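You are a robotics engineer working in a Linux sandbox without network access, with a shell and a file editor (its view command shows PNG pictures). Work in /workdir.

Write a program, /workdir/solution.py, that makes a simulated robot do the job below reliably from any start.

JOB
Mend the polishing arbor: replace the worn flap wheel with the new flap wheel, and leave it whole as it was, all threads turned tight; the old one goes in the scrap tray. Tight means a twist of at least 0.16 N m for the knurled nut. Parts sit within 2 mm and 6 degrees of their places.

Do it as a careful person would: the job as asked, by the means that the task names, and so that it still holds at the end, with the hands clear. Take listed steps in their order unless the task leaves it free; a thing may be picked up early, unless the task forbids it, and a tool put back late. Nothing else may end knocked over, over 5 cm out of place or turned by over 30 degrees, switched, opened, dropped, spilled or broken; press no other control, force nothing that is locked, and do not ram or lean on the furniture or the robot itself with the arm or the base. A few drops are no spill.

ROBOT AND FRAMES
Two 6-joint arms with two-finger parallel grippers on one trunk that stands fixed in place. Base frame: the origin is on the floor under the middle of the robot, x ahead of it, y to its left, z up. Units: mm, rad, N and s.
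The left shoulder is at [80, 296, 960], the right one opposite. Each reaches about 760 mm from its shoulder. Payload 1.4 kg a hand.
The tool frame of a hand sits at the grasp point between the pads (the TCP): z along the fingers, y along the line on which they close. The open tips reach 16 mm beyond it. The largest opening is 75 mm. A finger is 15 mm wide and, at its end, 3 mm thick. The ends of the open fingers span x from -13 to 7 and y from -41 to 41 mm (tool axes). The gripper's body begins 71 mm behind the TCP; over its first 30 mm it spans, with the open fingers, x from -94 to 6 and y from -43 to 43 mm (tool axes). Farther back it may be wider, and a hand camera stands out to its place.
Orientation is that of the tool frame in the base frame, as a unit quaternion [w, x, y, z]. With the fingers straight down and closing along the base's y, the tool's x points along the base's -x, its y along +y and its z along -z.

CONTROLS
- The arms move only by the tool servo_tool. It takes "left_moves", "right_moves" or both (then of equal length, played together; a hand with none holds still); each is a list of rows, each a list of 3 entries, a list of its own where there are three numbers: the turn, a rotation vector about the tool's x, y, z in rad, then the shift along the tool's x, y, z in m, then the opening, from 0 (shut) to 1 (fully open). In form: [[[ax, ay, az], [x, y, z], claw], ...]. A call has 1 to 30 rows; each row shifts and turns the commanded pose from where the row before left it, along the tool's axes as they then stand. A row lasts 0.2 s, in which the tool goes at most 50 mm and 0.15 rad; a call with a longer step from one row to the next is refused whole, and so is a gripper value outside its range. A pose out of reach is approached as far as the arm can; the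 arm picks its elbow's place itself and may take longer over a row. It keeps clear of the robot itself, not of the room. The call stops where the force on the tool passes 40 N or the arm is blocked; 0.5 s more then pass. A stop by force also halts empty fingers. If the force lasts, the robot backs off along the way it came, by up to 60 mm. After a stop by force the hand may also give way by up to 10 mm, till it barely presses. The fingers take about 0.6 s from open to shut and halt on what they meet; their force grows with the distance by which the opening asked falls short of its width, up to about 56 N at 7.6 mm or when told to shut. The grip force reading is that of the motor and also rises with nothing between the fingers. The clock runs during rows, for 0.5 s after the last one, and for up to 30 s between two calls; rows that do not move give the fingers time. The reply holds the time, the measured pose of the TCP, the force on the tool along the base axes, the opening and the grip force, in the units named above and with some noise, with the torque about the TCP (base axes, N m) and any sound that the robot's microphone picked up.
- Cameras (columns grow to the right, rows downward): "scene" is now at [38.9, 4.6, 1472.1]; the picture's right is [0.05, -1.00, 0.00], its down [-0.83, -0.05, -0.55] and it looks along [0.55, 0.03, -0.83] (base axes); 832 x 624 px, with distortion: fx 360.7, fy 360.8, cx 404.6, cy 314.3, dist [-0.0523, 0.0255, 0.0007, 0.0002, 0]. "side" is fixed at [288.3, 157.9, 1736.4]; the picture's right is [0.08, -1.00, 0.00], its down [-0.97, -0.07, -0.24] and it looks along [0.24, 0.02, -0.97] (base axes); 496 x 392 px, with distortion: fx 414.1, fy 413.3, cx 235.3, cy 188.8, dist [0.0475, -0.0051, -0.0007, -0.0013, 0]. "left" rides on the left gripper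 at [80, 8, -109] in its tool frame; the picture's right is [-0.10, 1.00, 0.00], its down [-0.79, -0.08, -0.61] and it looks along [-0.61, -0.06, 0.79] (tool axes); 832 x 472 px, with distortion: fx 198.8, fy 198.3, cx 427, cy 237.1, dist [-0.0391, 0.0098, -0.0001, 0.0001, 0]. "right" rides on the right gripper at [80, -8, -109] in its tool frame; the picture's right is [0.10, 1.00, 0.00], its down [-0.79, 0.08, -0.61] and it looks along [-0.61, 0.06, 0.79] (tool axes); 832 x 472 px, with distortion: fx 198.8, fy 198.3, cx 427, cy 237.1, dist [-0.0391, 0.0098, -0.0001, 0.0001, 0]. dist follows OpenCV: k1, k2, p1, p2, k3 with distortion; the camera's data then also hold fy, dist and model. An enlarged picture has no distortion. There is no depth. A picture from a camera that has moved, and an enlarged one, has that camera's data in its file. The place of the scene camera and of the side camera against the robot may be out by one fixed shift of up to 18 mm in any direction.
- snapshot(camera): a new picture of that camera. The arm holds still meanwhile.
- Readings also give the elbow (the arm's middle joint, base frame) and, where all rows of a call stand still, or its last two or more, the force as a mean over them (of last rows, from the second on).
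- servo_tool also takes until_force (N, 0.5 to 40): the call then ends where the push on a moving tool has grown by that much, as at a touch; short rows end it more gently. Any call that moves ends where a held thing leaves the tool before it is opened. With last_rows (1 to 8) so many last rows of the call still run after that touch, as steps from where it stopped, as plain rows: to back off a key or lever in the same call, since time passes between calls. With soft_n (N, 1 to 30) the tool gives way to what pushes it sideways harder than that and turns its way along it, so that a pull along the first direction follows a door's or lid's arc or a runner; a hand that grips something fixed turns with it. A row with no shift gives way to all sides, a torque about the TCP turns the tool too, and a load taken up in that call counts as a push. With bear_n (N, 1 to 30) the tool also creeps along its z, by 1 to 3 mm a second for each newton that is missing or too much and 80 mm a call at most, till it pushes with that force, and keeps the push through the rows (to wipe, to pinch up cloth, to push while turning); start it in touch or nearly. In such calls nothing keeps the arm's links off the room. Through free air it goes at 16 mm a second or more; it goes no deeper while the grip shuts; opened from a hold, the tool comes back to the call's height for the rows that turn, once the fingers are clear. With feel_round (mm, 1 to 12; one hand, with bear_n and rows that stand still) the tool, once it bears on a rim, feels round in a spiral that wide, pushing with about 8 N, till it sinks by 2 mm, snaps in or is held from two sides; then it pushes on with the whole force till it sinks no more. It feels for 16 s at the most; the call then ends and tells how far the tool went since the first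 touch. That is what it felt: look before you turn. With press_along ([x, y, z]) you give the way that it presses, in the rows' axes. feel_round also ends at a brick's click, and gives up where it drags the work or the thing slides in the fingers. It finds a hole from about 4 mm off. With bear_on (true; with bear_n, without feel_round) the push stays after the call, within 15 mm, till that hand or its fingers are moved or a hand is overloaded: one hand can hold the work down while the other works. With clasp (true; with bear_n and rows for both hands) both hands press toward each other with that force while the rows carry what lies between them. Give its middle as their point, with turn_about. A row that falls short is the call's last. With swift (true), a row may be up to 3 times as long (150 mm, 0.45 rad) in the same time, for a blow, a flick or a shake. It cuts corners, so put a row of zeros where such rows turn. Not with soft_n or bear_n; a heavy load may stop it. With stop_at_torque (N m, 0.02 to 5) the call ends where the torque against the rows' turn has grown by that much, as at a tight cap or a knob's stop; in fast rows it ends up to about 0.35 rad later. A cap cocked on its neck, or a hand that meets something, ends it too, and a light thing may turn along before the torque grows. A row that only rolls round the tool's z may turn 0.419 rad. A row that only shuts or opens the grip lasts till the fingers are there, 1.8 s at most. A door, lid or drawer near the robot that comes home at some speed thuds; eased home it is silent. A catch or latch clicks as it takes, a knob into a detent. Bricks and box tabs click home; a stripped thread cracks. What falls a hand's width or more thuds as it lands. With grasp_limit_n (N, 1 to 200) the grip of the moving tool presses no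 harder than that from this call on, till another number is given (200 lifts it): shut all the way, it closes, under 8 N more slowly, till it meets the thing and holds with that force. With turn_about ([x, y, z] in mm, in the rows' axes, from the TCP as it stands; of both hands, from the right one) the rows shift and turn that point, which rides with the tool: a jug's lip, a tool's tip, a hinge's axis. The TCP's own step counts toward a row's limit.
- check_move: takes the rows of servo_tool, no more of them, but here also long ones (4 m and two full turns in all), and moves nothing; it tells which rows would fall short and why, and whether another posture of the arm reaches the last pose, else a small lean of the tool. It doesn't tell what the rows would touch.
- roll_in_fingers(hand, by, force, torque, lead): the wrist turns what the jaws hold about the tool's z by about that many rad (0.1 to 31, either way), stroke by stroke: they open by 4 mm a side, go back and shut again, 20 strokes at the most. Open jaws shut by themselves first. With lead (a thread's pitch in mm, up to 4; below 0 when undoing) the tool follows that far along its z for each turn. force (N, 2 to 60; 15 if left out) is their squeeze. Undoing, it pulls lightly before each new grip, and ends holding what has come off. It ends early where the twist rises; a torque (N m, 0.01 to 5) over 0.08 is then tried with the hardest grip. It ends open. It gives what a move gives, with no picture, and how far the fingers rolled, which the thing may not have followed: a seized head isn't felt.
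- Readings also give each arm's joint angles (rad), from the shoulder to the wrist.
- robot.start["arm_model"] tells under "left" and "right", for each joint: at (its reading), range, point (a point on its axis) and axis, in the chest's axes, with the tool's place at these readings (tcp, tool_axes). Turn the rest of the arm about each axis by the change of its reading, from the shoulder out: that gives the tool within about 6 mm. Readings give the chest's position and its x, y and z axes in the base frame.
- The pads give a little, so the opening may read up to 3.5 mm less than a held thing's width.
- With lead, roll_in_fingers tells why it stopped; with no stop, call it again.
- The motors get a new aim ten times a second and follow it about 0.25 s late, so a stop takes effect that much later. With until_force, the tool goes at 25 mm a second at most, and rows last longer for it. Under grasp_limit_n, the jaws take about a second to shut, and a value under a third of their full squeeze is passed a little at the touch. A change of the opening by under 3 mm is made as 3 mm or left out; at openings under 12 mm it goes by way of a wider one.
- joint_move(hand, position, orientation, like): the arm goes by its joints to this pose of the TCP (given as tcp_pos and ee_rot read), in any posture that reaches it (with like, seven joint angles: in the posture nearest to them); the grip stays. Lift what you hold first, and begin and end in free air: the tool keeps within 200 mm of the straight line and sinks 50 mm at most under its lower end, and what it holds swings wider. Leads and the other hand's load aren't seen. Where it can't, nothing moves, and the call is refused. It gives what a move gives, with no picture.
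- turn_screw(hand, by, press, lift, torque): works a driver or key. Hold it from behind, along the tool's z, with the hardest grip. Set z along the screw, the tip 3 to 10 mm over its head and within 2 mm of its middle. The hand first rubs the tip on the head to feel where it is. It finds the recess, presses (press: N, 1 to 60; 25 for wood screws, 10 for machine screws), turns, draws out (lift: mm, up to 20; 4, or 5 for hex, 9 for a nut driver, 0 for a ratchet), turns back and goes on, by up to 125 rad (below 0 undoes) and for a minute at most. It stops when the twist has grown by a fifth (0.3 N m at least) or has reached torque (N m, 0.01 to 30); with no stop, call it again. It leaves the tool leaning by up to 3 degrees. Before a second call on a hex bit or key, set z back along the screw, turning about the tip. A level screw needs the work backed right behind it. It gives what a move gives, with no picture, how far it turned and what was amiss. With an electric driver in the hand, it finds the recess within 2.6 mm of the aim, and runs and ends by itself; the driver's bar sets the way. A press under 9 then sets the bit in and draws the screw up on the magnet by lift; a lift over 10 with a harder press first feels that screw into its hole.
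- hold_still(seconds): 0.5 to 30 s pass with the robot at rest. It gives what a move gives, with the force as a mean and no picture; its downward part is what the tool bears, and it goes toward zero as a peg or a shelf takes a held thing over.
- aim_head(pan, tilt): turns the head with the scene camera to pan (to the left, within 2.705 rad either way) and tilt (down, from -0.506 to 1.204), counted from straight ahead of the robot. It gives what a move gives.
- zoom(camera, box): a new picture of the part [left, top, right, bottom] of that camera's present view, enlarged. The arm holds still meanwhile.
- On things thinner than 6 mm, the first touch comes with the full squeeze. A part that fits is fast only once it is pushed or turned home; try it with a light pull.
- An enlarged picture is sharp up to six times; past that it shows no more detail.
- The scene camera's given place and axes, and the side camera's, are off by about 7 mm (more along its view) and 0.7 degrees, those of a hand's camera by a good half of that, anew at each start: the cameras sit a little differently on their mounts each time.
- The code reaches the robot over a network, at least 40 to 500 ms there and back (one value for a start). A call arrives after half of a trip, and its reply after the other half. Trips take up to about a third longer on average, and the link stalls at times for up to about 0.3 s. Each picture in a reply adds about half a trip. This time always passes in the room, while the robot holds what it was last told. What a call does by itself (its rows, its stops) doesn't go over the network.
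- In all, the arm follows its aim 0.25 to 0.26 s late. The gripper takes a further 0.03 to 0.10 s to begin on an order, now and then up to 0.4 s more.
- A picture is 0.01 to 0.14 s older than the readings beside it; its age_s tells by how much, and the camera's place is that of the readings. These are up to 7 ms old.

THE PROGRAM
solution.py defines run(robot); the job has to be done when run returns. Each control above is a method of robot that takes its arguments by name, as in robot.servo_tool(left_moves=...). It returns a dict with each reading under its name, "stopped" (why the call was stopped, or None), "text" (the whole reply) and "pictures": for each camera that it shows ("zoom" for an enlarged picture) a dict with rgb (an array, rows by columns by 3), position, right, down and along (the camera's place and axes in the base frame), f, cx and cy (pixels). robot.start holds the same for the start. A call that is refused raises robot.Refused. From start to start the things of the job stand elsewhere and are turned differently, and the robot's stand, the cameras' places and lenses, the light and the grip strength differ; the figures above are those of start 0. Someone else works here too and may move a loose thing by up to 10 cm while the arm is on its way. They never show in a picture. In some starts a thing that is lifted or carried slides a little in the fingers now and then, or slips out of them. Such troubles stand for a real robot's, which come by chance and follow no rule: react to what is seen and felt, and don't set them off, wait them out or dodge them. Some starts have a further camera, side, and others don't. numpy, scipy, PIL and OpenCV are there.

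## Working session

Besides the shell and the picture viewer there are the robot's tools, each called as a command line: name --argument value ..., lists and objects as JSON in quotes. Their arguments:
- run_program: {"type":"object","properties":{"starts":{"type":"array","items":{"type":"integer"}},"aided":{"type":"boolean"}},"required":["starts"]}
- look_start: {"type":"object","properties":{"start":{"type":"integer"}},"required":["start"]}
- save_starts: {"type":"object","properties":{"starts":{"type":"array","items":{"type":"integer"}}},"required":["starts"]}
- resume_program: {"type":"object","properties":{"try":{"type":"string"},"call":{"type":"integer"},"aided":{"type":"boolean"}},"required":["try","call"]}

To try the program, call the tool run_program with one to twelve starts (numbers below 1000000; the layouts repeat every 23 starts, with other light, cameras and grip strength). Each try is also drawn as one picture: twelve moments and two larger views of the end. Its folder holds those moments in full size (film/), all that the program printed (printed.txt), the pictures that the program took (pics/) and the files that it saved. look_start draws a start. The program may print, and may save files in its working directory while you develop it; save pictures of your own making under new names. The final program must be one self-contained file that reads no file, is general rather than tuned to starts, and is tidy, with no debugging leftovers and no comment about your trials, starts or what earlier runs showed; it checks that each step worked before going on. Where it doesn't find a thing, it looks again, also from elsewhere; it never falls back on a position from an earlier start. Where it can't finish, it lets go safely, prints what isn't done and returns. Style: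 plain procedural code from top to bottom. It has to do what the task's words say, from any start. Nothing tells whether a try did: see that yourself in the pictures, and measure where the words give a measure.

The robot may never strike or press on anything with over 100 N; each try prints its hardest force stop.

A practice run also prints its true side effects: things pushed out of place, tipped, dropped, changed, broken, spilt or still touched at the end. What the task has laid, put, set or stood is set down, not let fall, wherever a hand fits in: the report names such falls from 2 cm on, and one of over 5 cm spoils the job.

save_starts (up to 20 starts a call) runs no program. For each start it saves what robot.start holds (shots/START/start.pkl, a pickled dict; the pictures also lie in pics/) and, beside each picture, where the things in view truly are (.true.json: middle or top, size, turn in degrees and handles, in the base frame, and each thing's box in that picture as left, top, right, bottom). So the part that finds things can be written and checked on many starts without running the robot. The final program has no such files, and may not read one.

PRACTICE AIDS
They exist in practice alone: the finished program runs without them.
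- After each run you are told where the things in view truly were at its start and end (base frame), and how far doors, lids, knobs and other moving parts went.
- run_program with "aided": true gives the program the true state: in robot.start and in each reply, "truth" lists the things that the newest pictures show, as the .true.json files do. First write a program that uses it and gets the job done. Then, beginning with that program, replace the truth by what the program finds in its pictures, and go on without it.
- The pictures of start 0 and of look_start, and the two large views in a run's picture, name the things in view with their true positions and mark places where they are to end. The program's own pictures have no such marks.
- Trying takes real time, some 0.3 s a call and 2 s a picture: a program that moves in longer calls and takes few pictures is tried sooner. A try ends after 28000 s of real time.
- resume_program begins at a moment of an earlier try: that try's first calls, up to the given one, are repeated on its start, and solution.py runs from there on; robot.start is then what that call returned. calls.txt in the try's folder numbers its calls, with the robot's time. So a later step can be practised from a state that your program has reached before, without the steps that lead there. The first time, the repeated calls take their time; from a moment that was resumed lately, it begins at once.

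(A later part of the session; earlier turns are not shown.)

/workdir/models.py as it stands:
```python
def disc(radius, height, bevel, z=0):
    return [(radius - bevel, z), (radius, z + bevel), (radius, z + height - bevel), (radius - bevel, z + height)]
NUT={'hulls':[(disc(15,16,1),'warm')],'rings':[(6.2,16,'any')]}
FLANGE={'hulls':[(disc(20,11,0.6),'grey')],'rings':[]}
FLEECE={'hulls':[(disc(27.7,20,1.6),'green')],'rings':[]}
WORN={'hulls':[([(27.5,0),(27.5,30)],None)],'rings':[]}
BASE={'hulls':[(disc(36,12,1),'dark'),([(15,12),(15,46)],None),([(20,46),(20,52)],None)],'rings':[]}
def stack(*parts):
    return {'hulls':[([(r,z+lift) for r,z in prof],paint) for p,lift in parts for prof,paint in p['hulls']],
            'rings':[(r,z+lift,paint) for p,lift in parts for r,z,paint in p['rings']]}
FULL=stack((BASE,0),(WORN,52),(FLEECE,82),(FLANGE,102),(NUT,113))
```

```bash
cd /workdir && ls && cat build.sh lg.sh && wc -l *.py
```

```text
__pycache__
arm.py
build.sh
dbg.py
dev.py
exp.py
exp2.py
eyes.py
head.py
kin.py
lg.sh
lib0.py
log.txt
models.py
mont.py
pics
runs
shots
solution.py
start0
summ.py
t1.py
t2.py
t3.py
t4.py
v
vis.py
#!/bin/bash
cat head.py vis.py <(echo; echo) models.py <(echo; echo) arm.py eyes.py dev.py "$@" > solution.py; python3 -m py_compile solution.py
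#!/bin/bash
d=$(ls -d runs/*${1} | tail -1); sed "s/{'left_mean.*//; s/polishing //; s/knurled //; s/  */ /g; s/\[ /[/g" $d/log.txt
  178 arm.py
   24 dbg.py
   14 dev.py
   53 exp.py
   22 exp2.py
   69 eyes.py
   12 head.py
   29 kin.py
   22 lib0.py
   11 models.py
   15 mont.py
  535 solution.py
    9 summ.py
   15 t1.py
   15 t2.py
   57 t3.py
   11 t4.py
  194 vis.py
 1285 total
```

```bash
cd /workdir && cat head.py vis.py models.py
```

```text
"""Replace the worn flap wheel of the polishing arbor.  Units: mm, rad, N; base frame unless noted."""
import cv2
import numpy as np
from scipy.spatial.transform import Rotation as Rot

UP = np.array([0.0, 0.0, 1.0])


class Trouble(Exception):
    """The job cannot go on."""


# ---------------------------------------------------------------- outlines in pictures

# Weights on the logarithms of red, green and blue; each is higher inside an outline than outside.
PAINTS = {'dark': (-.33, -.34, -.33), 'light': (.2, .8, 0), 'green': (-1, 1, 0), 'grey': (1, -1, 0),
          'warm': (.7, 0, -.7), 'any': (0, 0, 0)}


def unit(v):
    return v / np.linalg.norm(v, axis=-1, keepdims=True)


def turn(vector):
    return Rot.from_rotvec(vector).as_matrix()


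def project(view, points):
    d = (points - view['at']) @ view['axes'].T
    return view['centre'] + view['f'] * d[..., :2] / np.maximum(d[..., 2:], 1.0)


def ray(view, pixels):
    d = (np.asarray(pixels, float) - view['centre']) / view['f']
    return np.concatenate([d, np.ones_like(d[..., :1])], -1) @ view['axes']


def make_view(picture):
    rgb = cv2.GaussianBlur(picture['rgb'].astype(np.float32), (0, 0), 0.8)
    return {'at': np.array(picture['position'], float), 'f': float(picture['f']), 'rgb': rgb,
            'axes': Rot.from_matrix([picture['right'], picture['down'], picture['along']]).as_matrix(),
            'centre': np.array([picture['cx'], picture['cy']], float)}


def hidden(points, eye, solids):
    """Which points lie behind one of the solids, each (foot, axis, radius, height)."""
    out = np.zeros(len(points), bool)
    for foot, axis, radius, height in solids:
        a, d = points - foot, eye - points
        az, dz = a @ axis, d @ axis
        dz = np.where(abs(dz) < 1e-6, 1e-6, dz)
        a, d = a - az[:, None] * axis, d - dz[:, None] * axis
        ends = np.sort([(0.1 - az) / dz, (height - 0.1 - az) / dz], axis=0)
        lo, hi = np.maximum(ends[0], 0), np.minimum(ends[1], 1)
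        t = np.clip(-(a * d).sum(1) / ((d * d).sum(1) + 1e-9), lo, np.maximum(lo, hi))
        out |= (hi > lo) & (np.linalg.norm(a + t[:, None] * d, axis=1) < radius - 0.3)
    return out


def solids_of(model, foot, axis):
    return [(foot + lo[1] * axis, axis, min(lo[0], hi[0]), hi[1] - lo[1])
            for profile, _ in model['hulls'] for lo, hi in zip(profile, profile[1:])]


def outline(model, foot, axis, view, others=()):
    """Visible points of a round model, each with a point along the outline and one outside of it."""
    height = (view['at'] - foot) @ axis
    near = view['at'] - foot - height * axis
    away = np.linalg.norm(near)
    near = near / away
    lines = [((r, z, 0), (r, z, np.pi), paint) for r, z, paint in model['rings']]
    for profile, paint in model['hulls']:
        angle = 0.0 if height > profile[0][1] else np.pi
        for (r0, z0), (r1, z1) in zip(profile, profile[1:]):
            graze = np.arccos(np.clip((r0 + (r1 - r0) / (z1 - z0) * (height - z0)) / away, -1, 1))
            lines.append(((r0, z0, angle), (r0, z0, graze), paint))
            if 0 < graze < np.pi:
                lines.append(((r0, z0, graze), (r1, z1, graze), paint))
            angle = graze
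        lines.append(((*profile[-1], angle), (*profile[-1], np.pi * (height > profile[-1][1])), paint))
    rows, paints, names = [], [], []
    for first, last, paint in lines:
        span = np.subtract(last, first)
        count = int(np.hypot(span[1], first[0] * span[2]) / min(1.5, first[0] / 6))
        if paint is None or not count:
            continue
        r, z, angle = (first + np.outer((np.arange(count) + 0.5) / count, span)).T
        for side in (np.cross(axis, near), np.cross(near, axis)):
            out = np.outer(np.cos(angle), near) + np.outer(np.sin(angle), side)
            point = foot + r[:, None] * out + np.outer(z, axis)
            along = unit(span[0] * out + span[1] * axis + span[2] * np.cross(axis, out))
            rows.append(np.stack([point, point + 0.1 * along, point + 0.1 * out], 1))
            paints += [PAINTS[paint]] * count
            names += ['%g,%g%s' % (first[0], first[1], '|' if span[1] else '')] * count
    rows, paints, names = np.concatenate(rows), np.array(paints, np.float32), np.array(names)
    seen = ~hidden(rows[:, 0], view['at'], solids_of(model, foot, axis) + list(others))
    return rows[seen], paints[seen], names[seen]


def normals_of(view, rows):
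    pixels = project(view, rows)
    along = unit(pixels[:, 1] - pixels[:, 0])
    normal = along[:, ::-1] * [1, -1]
    return pixels[:, 0], normal * np.where((normal * (pixels[:, 2] - pixels[:, 0])).sum(1) < 0, -1, 1)[:, None]


def edge_profiles(view, pixels, normal, paints, reach):
    """Strength, 0 to 1, of the expected edge at each whole pixel within reach along each normal."""
    steps = np.arange(-reach - 4, reach + 5)
    values = 0
    for slide in (-1.5, 0, 1.5):
        at = (pixels + slide * normal[:, ::-1] * [1, -1])[:, None] + steps[:, None] * normal[:, None]
        at = at.astype(np.float32)
        values = values + cv2.remap(view['rgb'], at[..., 0], at[..., 1], cv2.INTER_LINEAR,
                                    borderMode=cv2.BORDER_REPLICATE) / 3
    level = cv2.blur(values, (9, 1), borderType=cv2.BORDER_REPLICATE) + 8
    fall = (values[:, :-2] - values[:, 2:]) / level[:, 1:-1]
    drop = np.where(paints.any(1)[:, None], (fall * paints[:, None]).sum(2), abs(fall).mean(2))
    drop = np.maximum(drop, 0)
    return (drop / (drop + 0.12))[:, 3:-3]


def usable(view, pixels):
    height, width = view['rgb'].shape[:2]
    ok = (pixels > 3).all(1) & (pixels < [width - 4, height - 4]).all(1)
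    if 'covered' in view:
        at = np.clip(pixels, 0, [width - 1, height - 1]).astype(int)
        ok &= view['covered'][at[:, 1], at[:, 0]] == 0
    return ok


def pixel_shifts(view, points, normal):
    """Pixels along each normal for a millimetre of each point along x, y and z."""
    base = project(view, points)
    return np.stack([((project(view, points + e) - base) * normal).sum(1) * 10 for e in np.eye(3) * 0.1], 1)


def best_shift(view, rows, paints, across, deep):
    """The shift, up to so many mm across and along the line of sight, that lays the outline on edges."""
    middle = rows[:, 0].mean(0)
    sight = middle - view['at']
    scale = view['f'] / (sight @ view['axes'][2])
    reach = int(across * scale * 1.42) + 3
    shrink = max(1.0, reach / 20)
    grid = np.arange(-across * scale, across * scale + 0.1, shrink * 1.2)
    grid = np.stack(np.meshgrid(grid, grid), -1).reshape(-1, 2)
    best = (-1.0, np.zeros(3))
    for depth in np.linspace(-deep, deep, 2 * int(deep / np.linalg.norm(sight) / 0.025) + 3):
        shift = depth * unit(sight)
        pixels, normal = normals_of(view, rows + shift)
        ok = usable(view, pixels)
        if ok.sum() < 10:
            continue
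        profiles = edge_profiles(view, pixels[ok], normal[ok], paints[ok], reach)
        profiles = cv2.dilate(profiles, np.ones((1, 2 * int(shrink / 2) + 1), np.uint8))
        scores = profiles[np.arange(ok.sum()), np.rint(grid @ normal[ok].T).astype(int) + reach].mean(1)
        if scores.max() > best[0]:
            move = grid[scores.argmax()] * ((sight + shift) @ view['axes'][2]) / view['f']
            best = (scores.max(), shift + move @ view['axes'][:2])
    return best[1]


def edge_offsets(view, rows, paints, width):
    """Offset and strength of the likeliest edge near each outline point."""
    pixels, normal = normals_of(view, rows)
    reach = int(2.5 * width) + 2
    profiles = edge_profiles(view, pixels, normal, paints, reach)
    steps = np.arange(1 - reach, reach)
    left, mid, right = profiles[:, :-2], profiles[:, 1:-1], profiles[:, 2:]
    peaks = np.where((mid >= left) & (mid > right), mid, 0)
    pick = np.arange(len(rows)), (peaks * np.exp(-0.5 * (steps / width) ** 2)).argmax(1)
    fine = 0.5 * (right[pick] - left[pick]) / np.maximum(2 * mid[pick] - left[pick] - right[pick], 1e-6)
    ok = usable(view, pixels)
    return steps[pick[1]] + np.clip(fine, -0.5, 0.5), peaks[pick] * ok, normal, ok


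def fit(view, shape, foot, axis, across=6.0, deep=6.0, lean=0.0):
    """Lay shape(foot, axis) on the picture's edges; lean is how far, in rad, its axis may be off.

    Returns the foot, the axis and the share of the outline that lies on an edge."""
    foot, axis = np.array(foot, float), unit(np.array(axis, float))
    rows, paints = shape(foot, axis)[:2]
    if len(rows) < 10:
        return foot, axis, 0.0
    if across:
        foot = foot + best_shift(view, rows, paints, across, deep)
    guess, start = axis, foot
    for width in (6, 5, 4, 3, 2.5, 2, 1.5, 1.5, 1.5):
        rows, paints = shape(foot, axis)[:2]
        if len(rows) < 10:
            return foot, axis, 0.0
        offset, strength, normal, ok = edge_offsets(view, rows, paints, width)
        middle = rows[:, 0].mean(0)
        shifts = pixel_shifts(view, rows[:, 0], normal)
        design = np.hstack([shifts, np.cross(rows[:, 0] - middle, shifts)])
        prior = np.r_[np.full(3, 1 / max(deep, 1.0) ** 2), np.full(3, 1 / max(lean, 1e-5) ** 2)] * 4
        pull = np.r_[start - foot, np.cross(axis, guess)]
        step = np.zeros(6)
        for _ in range(4):
            weight = strength ** 2 / (1 + ((offset - design @ step) / (0.5 * width)) ** 2)
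            step = np.linalg.solve(design.T * weight @ design + np.diag(prior),
                                   design.T @ (weight * offset) + prior * pull)
        foot = middle + step[:3] + turn(step[3:]) @ (foot - middle)
        axis = turn(step[3:]) @ axis
    hits = (abs(offset - design @ step) < 1.3) & (strength > 0.25)
    return foot, axis, hits.sum() / max(ok.sum(), 0.4 * len(ok), 10)
def disc(radius, height, bevel, z=0):
    return [(radius - bevel, z), (radius, z + bevel), (radius, z + height - bevel), (radius - bevel, z + height)]
NUT={'hulls':[(disc(15,16,1),'warm')],'rings':[(6.2,16,'any')]}
FLANGE={'hulls':[(disc(20,11,0.6),'grey')],'rings':[]}
FLEECE={'hulls':[(disc(27.7,20,1.6),'green')],'rings':[]}
WORN={'hulls':[([(27.5,0),(27.5,30)],None)],'rings':[]}
BASE={'hulls':[(disc(36,12,1),'dark'),([(15,12),(15,46)],None),([(20,46),(20,52)],None)],'rings':[]}
def stack(*parts):
    return {'hulls':[([(r,z+lift) for r,z in prof],paint) for p,lift in parts for prof,paint in p['hulls']],
            'rings':[(r,z+lift,paint) for p,lift in parts for r,z,paint in p['rings']]}
FULL=stack((BASE,0),(WORN,52),(FLEECE,82),(FLANGE,102),(NUT,113))
```

```bash
cd /workdir && cat arm.py eyes.py dev.py exp.py
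```

```text
# ---------------------------------------------------------------- arms

JOINTS = [0, 1, 3, 4, 5, 6]
PLAY = np.array([4, 14, 10, 8, 4, 5]) * 1e-3      # how far friction lets each joint trail its aim
STIFFNESS = np.array([80, 80, 80, 10, 10, 10.0])  # N m / rad
S = {}                                            # the robot, its hands and what is known of the things


def new_hand(name):
    start = S['robot'].start
    model, picture = start['arm_model'][name], start['pictures'][name]
    chest = np.array(start['chest position'], float)
    hand = {'name': name, 'claw': 1.0, 'skew': np.eye(3), 'shift': np.zeros(3), 'held': None,
            'zero': np.array(model['at'])[JOINTS], 'range': np.array(model['range'])[JOINTS],
            'points': np.array(model['point'])[JOINTS] + chest, 'axes': unit(np.array(model['axis'])[JOINTS]),
            'tcp0': np.array(model['tcp']) + chest,
            'tool0': Rot.from_matrix(np.transpose(model['tool_axes'])).as_matrix(),
            'trail': np.array([-PLAY, PLAY])}
    take_readings(hand, start)
    view = make_view(picture)
    hand['aim'] = hand['read']
    hand['lens'] = hand['read'][1].T @ (view['at'] - hand['read'][0]), view['axes'] @ hand['read'][1]
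    return hand


def take_readings(hand, reply):
    name = hand['name']
    w, x, y, z = reply[name + '_ee_rot']
    hand['read'] = np.array(reply[name + '_tcp_pos'], float), Rot.from_quat([x, y, z, w]).as_matrix()
    hand['q'] = np.array(reply[name + '_joint angles'], float)[JOINTS]
    hand['width'] = reply[name + '_width']
    hand['moment'] = np.array(reply[name + '_moment'], float)
    hand['force'] = np.array(reply[name + '_ft_force'], float)


def pose_of(hand):
    """Where the hand is: its reading, less the skew that its camera has shown."""
    return hand['read'][0], hand['skew'] @ hand['read'][1]


def angle_between(a, b):
    return Rot.from_matrix(b @ a.T).as_rotvec()


def leaning(yaw, tilt):
    """Tool axes with the jaws level and the fingers leaning out by tilt toward the heading yaw."""
    return turn([0, 0, yaw]) @ turn([0, -tilt, 0]) @ np.diag([-1.0, 1.0, -1.0])


def heading(hand, point):
    return np.arctan2(point[1] - hand['points'][0][1], point[0] - hand['points'][0][0])


def forward(hand, q):
    """Tool position, tool axes and Jacobian at these joint angles."""
    steps = Rot.from_rotvec(hand['axes'] * (q - hand['zero'])[:, None]).as_matrix()
    rot, shift, axes, points = np.eye(3), np.zeros(3), [], []
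    for step, axis, point in zip(steps, hand['axes'], hand['points']):
        axes.append(rot @ axis)
        points.append(rot @ point + shift)
        shift = shift + rot @ (point - step @ point)
        rot = rot @ step
    tcp = rot @ hand['tcp0'] + shift
    return tcp, rot @ hand['tool0'], np.vstack([np.cross(axes, tcp - points).T, np.transpose(axes)])


def inverse(hand, pose, q=None):
    """Joint angles for a pose as it would read, or None where the arm does not get there."""
    q = (hand['q'] if q is None else q).copy()
    for _ in range(30):
        tcp, rot, jacobian = forward(hand, q)
        error = np.r_[pose[0] - tcp, angle_between(rot, pose[1]) * 200]
        if np.linalg.norm(error) < 0.02:
            return q
        jacobian[3:] *= 200
        step = np.linalg.solve(jacobian.T @ jacobian + 9 * np.eye(6), jacobian.T @ error)
        q += step * min(1, 0.4 / abs(step).max())
    return None


def in_reach(hand, position, rot, margin=0.06):
    """Whether the pose leaves each joint some room and the elbow some bend."""
    q = inverse(hand, (position, hand['skew'].T @ rot), hand['zero'])
    return q is not None and q[2] > 0.45 and bool(
        (q > hand['range'][:, 0] + margin).all() and (q < hand['range'][:, 1] - margin).all())


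def play(hand, aims, **options):
    """Send aims, each (position, axes, opening) as they would read.  Returns why it stopped, or None."""
    for first in range(0, len(aims), 30):
        rows = []
        for position, rot, claw in aims[first:first + 30]:
            before, facing = hand['aim']
            rows.append([Rot.from_matrix(facing.T @ rot).as_rotvec().tolist(),
                         (facing.T @ (position - before) / 1000).tolist(), float(claw)])
            hand['aim'], hand['claw'] = (position, rot), claw
        reply = S['robot'].servo_tool(**{hand['name'] + '_moves': rows}, **options)
        take_readings(hand, reply)
        trace(hand, reply)
        if reply['stopped']:
            hand['aim'] = hand['read']
            return reply['stopped']
    return None


def between(start, end, claw, step=35.0, swing=0.12):
    rotation = angle_between(start[1], end[1])
    count = int(max(1, np.ceil(np.linalg.norm(end[0] - start[0]) / step), np.ceil(np.linalg.norm(rotation) / swing)))
    return [(start[0] + (end[0] - start[0]) * k / count, turn(rotation * k / count) @ start[1], claw)
            for k in range(1, count + 1)]


def move(hand, position, rot, step=35.0):
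    """Go straight to a pose."""
    goal = np.array(position, float), hand['skew'].T @ rot
    return play(hand, between(hand['aim'], goal, hand['claw'], step))


def steer(hand, was, goal, least, share, step=15.0):
    """Aim each joint that has at least so far to go beyond its goal, by as much as it trails that way."""
    aim = inverse(hand, hand['aim'])
    if was is None or aim is None or goal is None:
        raise Trouble('a pose is out of reach')
    low, high = hand['trail'].mean(0) + share * (hand['trail'] - hand['trail'].mean(0))
    lead = np.where(goal > was, np.maximum(high, aim - was), np.minimum(low, aim - was))
    aim = np.where(abs(goal - was) > least, goal + np.clip(lead, -3.5 * PLAY, 3.5 * PLAY), aim)
    stopped = play(hand, between(hand['aim'], forward(hand, aim)[:2], hand['claw'], step))
    now = inverse(hand, hand['read'])
    if now is not None and not stopped:
        trail = np.clip(aim - now, -2.5 * PLAY, 2.5 * PLAY)
        hand['trail'] = np.where([now - was < -0.002, now - was > 0.002], (trail + hand['trail']) / 2, hand['trail'])
        note('      want',np.round((goal-was)*1000),'got',np.round((now-was)*1000),'lead',np.round((aim-now)*1000))
    return stopped


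def step_to(hand, position, rot, step=15.0):
    """Go to a pose with all joints."""
    return steer(hand, inverse(hand, hand['read']), inverse(hand, (position, hand['skew'].T @ rot)), PLAY / 3, 0.8, step)


def nudge(hand, shift, high):
    """Shift the hand a little by the shoulder and two wrist joints alone, which break free one at a time."""
    was = inverse(hand, hand['read'])
    use = [1, 3, 4] if abs(shift[2]) > high else [3, 4]
    goal = was.copy()
    goal[use] += np.linalg.solve(forward(hand, was)[2][:len(use), use], shift[:len(use)])
    return steer(hand, was, goal, 0.0015, 0.5)


def settle(hand, position, rot, across=0.8, high=1.5, tries=7):
    """Bring the hand to a pose by its readings.  Returns what is left of the way."""
    for _ in range(tries):
        here, facing = pose_of(hand)
        left = position - here
        if np.hypot(*left[:2]) > 3.5 or abs(left[2]) > 6 or np.linalg.norm(angle_between(facing, rot)) > 0.025:
            stopped = step_to(hand, position, rot)
        elif np.hypot(*left[:2]) > across or abs(left[2]) > high:
            stopped = nudge(hand, left, high)
        else:
            break
        if stopped:
            break
    return position - pose_of(hand)[0]


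def pressing(hand, pose, force, twist=0.0):
    """The aim at which the hand, held at a pose as it reads, presses straight down and twists about the vertical."""
    q = inverse(hand, pose)
    if q is None:
        raise Trouble('a pose is out of reach')
    load = forward(hand, q)[2].T @ np.r_[0, 0, -force / 1000, 0, 0, twist]
    return forward(hand, q + load / STIFFNESS)[:2]


def grip(hand, claw, **options):
    return play(hand, [(*hand['aim'], claw)] * 2, **options)


# ---------------------------------------------------------------- looking

# The outline of an open finger near its tip, as the hand's camera sees it (tool frame).
FINGER = np.array([[-14.5, 37.5, 2], [-3.9, 37.5, 14], [6.6, 37.5, 13.9], [6.9, 40.3, 13.4], [6.9, 44.9, -12.9]])


def enlarge(camera, view, points, pad=8, most=6.0):
    """An enlarged picture of these points, given a view of the whole camera."""
    height, width = view['rgb'].shape[:2]
    pixels = project(view, np.array(points, float))
    lo, hi = pixels.min(0) - pad, pixels.max(0) + pad
    half = np.array([width, height]) / 2 * np.clip(max((hi - lo) / [width, height]), 1 / most, 0.9)
    middle = np.clip((lo + hi) / 2, half, [width, height] - half)
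    box = np.rint(np.r_[middle - half, middle + half]).astype(int).tolist()
    return make_view(S['robot'].zoom(camera=camera, box=box)['pictures']['zoom'])


def mounted(hand, view):
    """A view of the hand's camera, put where that camera is."""
    here, facing = pose_of(hand)
    return dict(view, at=here + facing @ (hand['lens'][0] - hand['shift']), axes=hand['lens'][1] @ facing.T)


def hand_view(hand, points, pad=12):
    whole = mounted(hand, make_view(S['robot'].start['pictures'][hand['name']]))
    view = mounted(hand, enlarge(hand['name'], whole, points, pad))
    here, facing = pose_of(hand)
    view['covered'] = np.zeros(view['rgb'].shape[:2], np.uint8)
    for side in (1, -1):
        corners = np.vstack([FINGER, [[-45, 37.5, -20], [-70, 37.5, -60], [6, 60, -60], [6, 37.5, -60]]])
        corners = (corners - [0, 37.5 - hand['width'] / 2, 0]) * [1, side, 1]
        pixels = np.rint(project(view, here + corners @ facing.T)).astype(np.int32)
        cv2.fillConvexPoly(view['covered'], cv2.convexHull(pixels), 1)
    view['covered'] = cv2.dilate(view['covered'], np.ones((int(view['f'] / 50),) * 2, np.uint8))
    return view


def find_fingers(hand):
    """Learn how the hand's camera sits from where it shows the open fingertips."""
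    here, facing = pose_of(hand)
    rows = []
    for a, b, count, out in zip(FINGER, FINGER[1:], (8, 8, 4, 16), ([0, -1, 0], [0, -1, 0], [0, 0, 1], [0, 1, 0])):
        points = a + np.outer((np.arange(count) + 0.5) / count, b - a)
        rows.append(np.stack([points, points + 0.1 * unit(b - a), points + 0.1 * np.array(out)], 1))
    rows = np.concatenate(rows) - [0, 37.5 - hand['width'] / 2, 0]
    rows = here + np.concatenate([rows, rows * [1, -1, 1]]) @ facing.T
    paints = np.tile(np.float32(PAINTS['dark']), (len(rows), 1))
    view = hand_view(hand, rows[:, 0], 25)
    del view['covered']
    shift, _, share = fit(view, lambda foot, axis: (rows + foot, paints), np.zeros(3), UP, 14, 18)
    note('fingers', hand['name'], facing.T @ shift, share)
    if share > 0.7:
        hand['shift'] = hand['shift'] + facing.T @ shift
    return share > 0.7


def box_of(model, foot, axis):
    rim = [(r, z) for profile, _ in model['hulls'] for r, z in profile]
    return [foot + z * axis + r * np.array(d) for r, z in rim for d in ([1, 0, 0], [-1, 0, 0], [0, 1, 0], [0, -1, 0])]


def fit_model(view, model, foot, axis=UP, across=6.0, deep=6.0, lean=0.0, others=()):
    def shape(foot, axis):
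        return outline(model, foot, axis, view, others)
    found = fit(view, shape, foot, axis, across, deep, lean)
    keep(view, model, (foot, axis, across, deep, lean, others), found)
    return found


import pickle
np.set_printoptions(precision=2,suppress=True,linewidth=200)
LOG=open('log.txt','w'); KEPT=[]; TRUTH={}
def note(*a): print(*[round(float(x),3) if isinstance(x,(float,np.floating)) else x for x in a],file=LOG,flush=True)
def trace(hand,reply):
    TRUTH.update({t['name']:t for t in reply.get('truth',[]) if 'centre' in t})
    extra={k:v for k,v in reply.items() if k not in S['robot'].start and 'joints allow' not in k}
    note('   .',reply['t'],hand['name'][0],hand['read'][0],'lag',hand['read'][0]-hand['aim'][0],np.degrees(angle_between(hand['aim'][1],hand['read'][1])),'w',hand['width'],'F',hand['force'],'M',hand['moment'],reply['stopped'] or '',extra or '')
def keep(view,model,args,found):
    v=dict(view); v['rgb']=cv2.imencode('.jpg',view['rgb'].round().astype(np.uint8),[cv2.IMWRITE_JPEG_QUALITY,98,cv2.IMWRITE_JPEG_SAMPLING_FACTOR,cv2.IMWRITE_JPEG_SAMPLING_FACTOR_444])[1]
    if 'covered' in v: v['covered']=cv2.imencode('.png',v['covered'])[1]
    pickle.dump((v,model,args,found),open('fits.pkl','ab'))
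    note('   fit#%d'%len(KEPT),np.array(args[0],float),'->',found[0],np.degrees(found[1][:2]),found[2]); KEPT.append(1)
def tr(*names): note('   truth',*[(n,TRUTH[n]['centre'],TRUTH[n]['yaw'],TRUTH[n]['tilt']) for n in names if n in TRUTH])
def look_arbor(hand,model,foot,across=15,deep=15):
    view=hand_view(hand,box_of(model,foot,UP),20)
    foot,axis,share=fit_model(view,model,foot,UP,across,deep,0.08)
    foot,axis,share=fit_model(view,model,foot,axis,0,deep,0.08)
    fix=turn(np.cross(axis,UP)); here=pose_of(hand)[0]
    hand['skew']=fix@hand['skew']
    foot=here+fix@(foot-here)
    note('arbor',foot,'skew',np.degrees(angle_between(np.eye(3),hand['skew'])),share)
    return foot
def run(robot):
    S['robot']=robot
    L,R=new_hand('left'),new_hand('right')
    TRUTH.update({t['name']:t for t in robot.start['truth'] if 'centre' in t})
    A=np.array(TRUTH['polishing arbor']['centre']);A[2]=740
    move(R,[250,-400,1000],leaning(0,0))
    tilt=np.radians(20); y0=heading(L,A); rot=leaning(y0,tilt)
    move(L,pose_of(L)[0],rot)
    move(L,A+[0,0,185],rot)
    find_fingers(L)
    A=look_arbor(L,FULL,A)
    settle(L,A+[0,0,160],rot)
    A=look_arbor(L,FULL,A,5,5)
    G=A+[0,0,119]-rot@[0,0,10]
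    settle(L,G+[0,0,12],rot)
    settle(L,G,rot)
    A=look_arbor(L,FULL,A,3,3)
    LOWER=stack((BASE,0),(WORN,52),(FLEECE,82),(FLANGE,102))
    def at(c,a):
        r=leaning(y0+a,tilt); return c-r@[0,0,10],L['skew'].T@r
    N=A+[0,0,113]; sw=0.75
    for k in range(44):
        c=N+[0,0,6]
        F=18 if k==0 else 7
        if k==0: play(L,between(L['aim'],at(c,-sw),0.55))
        aims=[(*L['aim'],0)]+between(L['aim'],pressing(L,at(c,-sw),F),0,30)
        aims+=[(*pressing(L,at(c,a),F),0) for a in np.linspace(-sw,sw,12)[1:]]
        play(L,aims)
        tr('polishing arbor','knurled nut')
        aims=between(L['aim'],at(c,sw),0,30)+[(*at(c,sw),0.55)]
        if k%3==2 or k>20:
            aims+=[(*at(c,a),0.55) for a in np.linspace(sw,0,7)[1:]]
            play(L,aims)
            view=hand_view(L,box_of(FULL,A,UP),20)
            A,ax,q=fit_model(view,LOWER,A,UP,4,4,0.05,solids_of(NUT,N,UP))
            N,ax2,q2=fit_model(view,NUT,A+ax*(N-A)[2],ax,3,3,0.0)
            note('k',k,'nut up',N-A-113*ax); tr('knurled nut')
            if q2<0.5 or np.linalg.norm((N-A)[:2])>8: break
            play(L,[(*at(N+[0,0,6],a),0.55) for a in np.linspace(0,-sw,7)[1:]])
        else:
            aims+=[(*at(c,a),0.55) for a in np.linspace(sw,-sw,12)[1:]]
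            play(L,aims)
    play(L,between(L['aim'],(L['aim'][0]+[0,0,50],L['aim'][1]),0.6))
    robot.snapshot(camera='scene')
```

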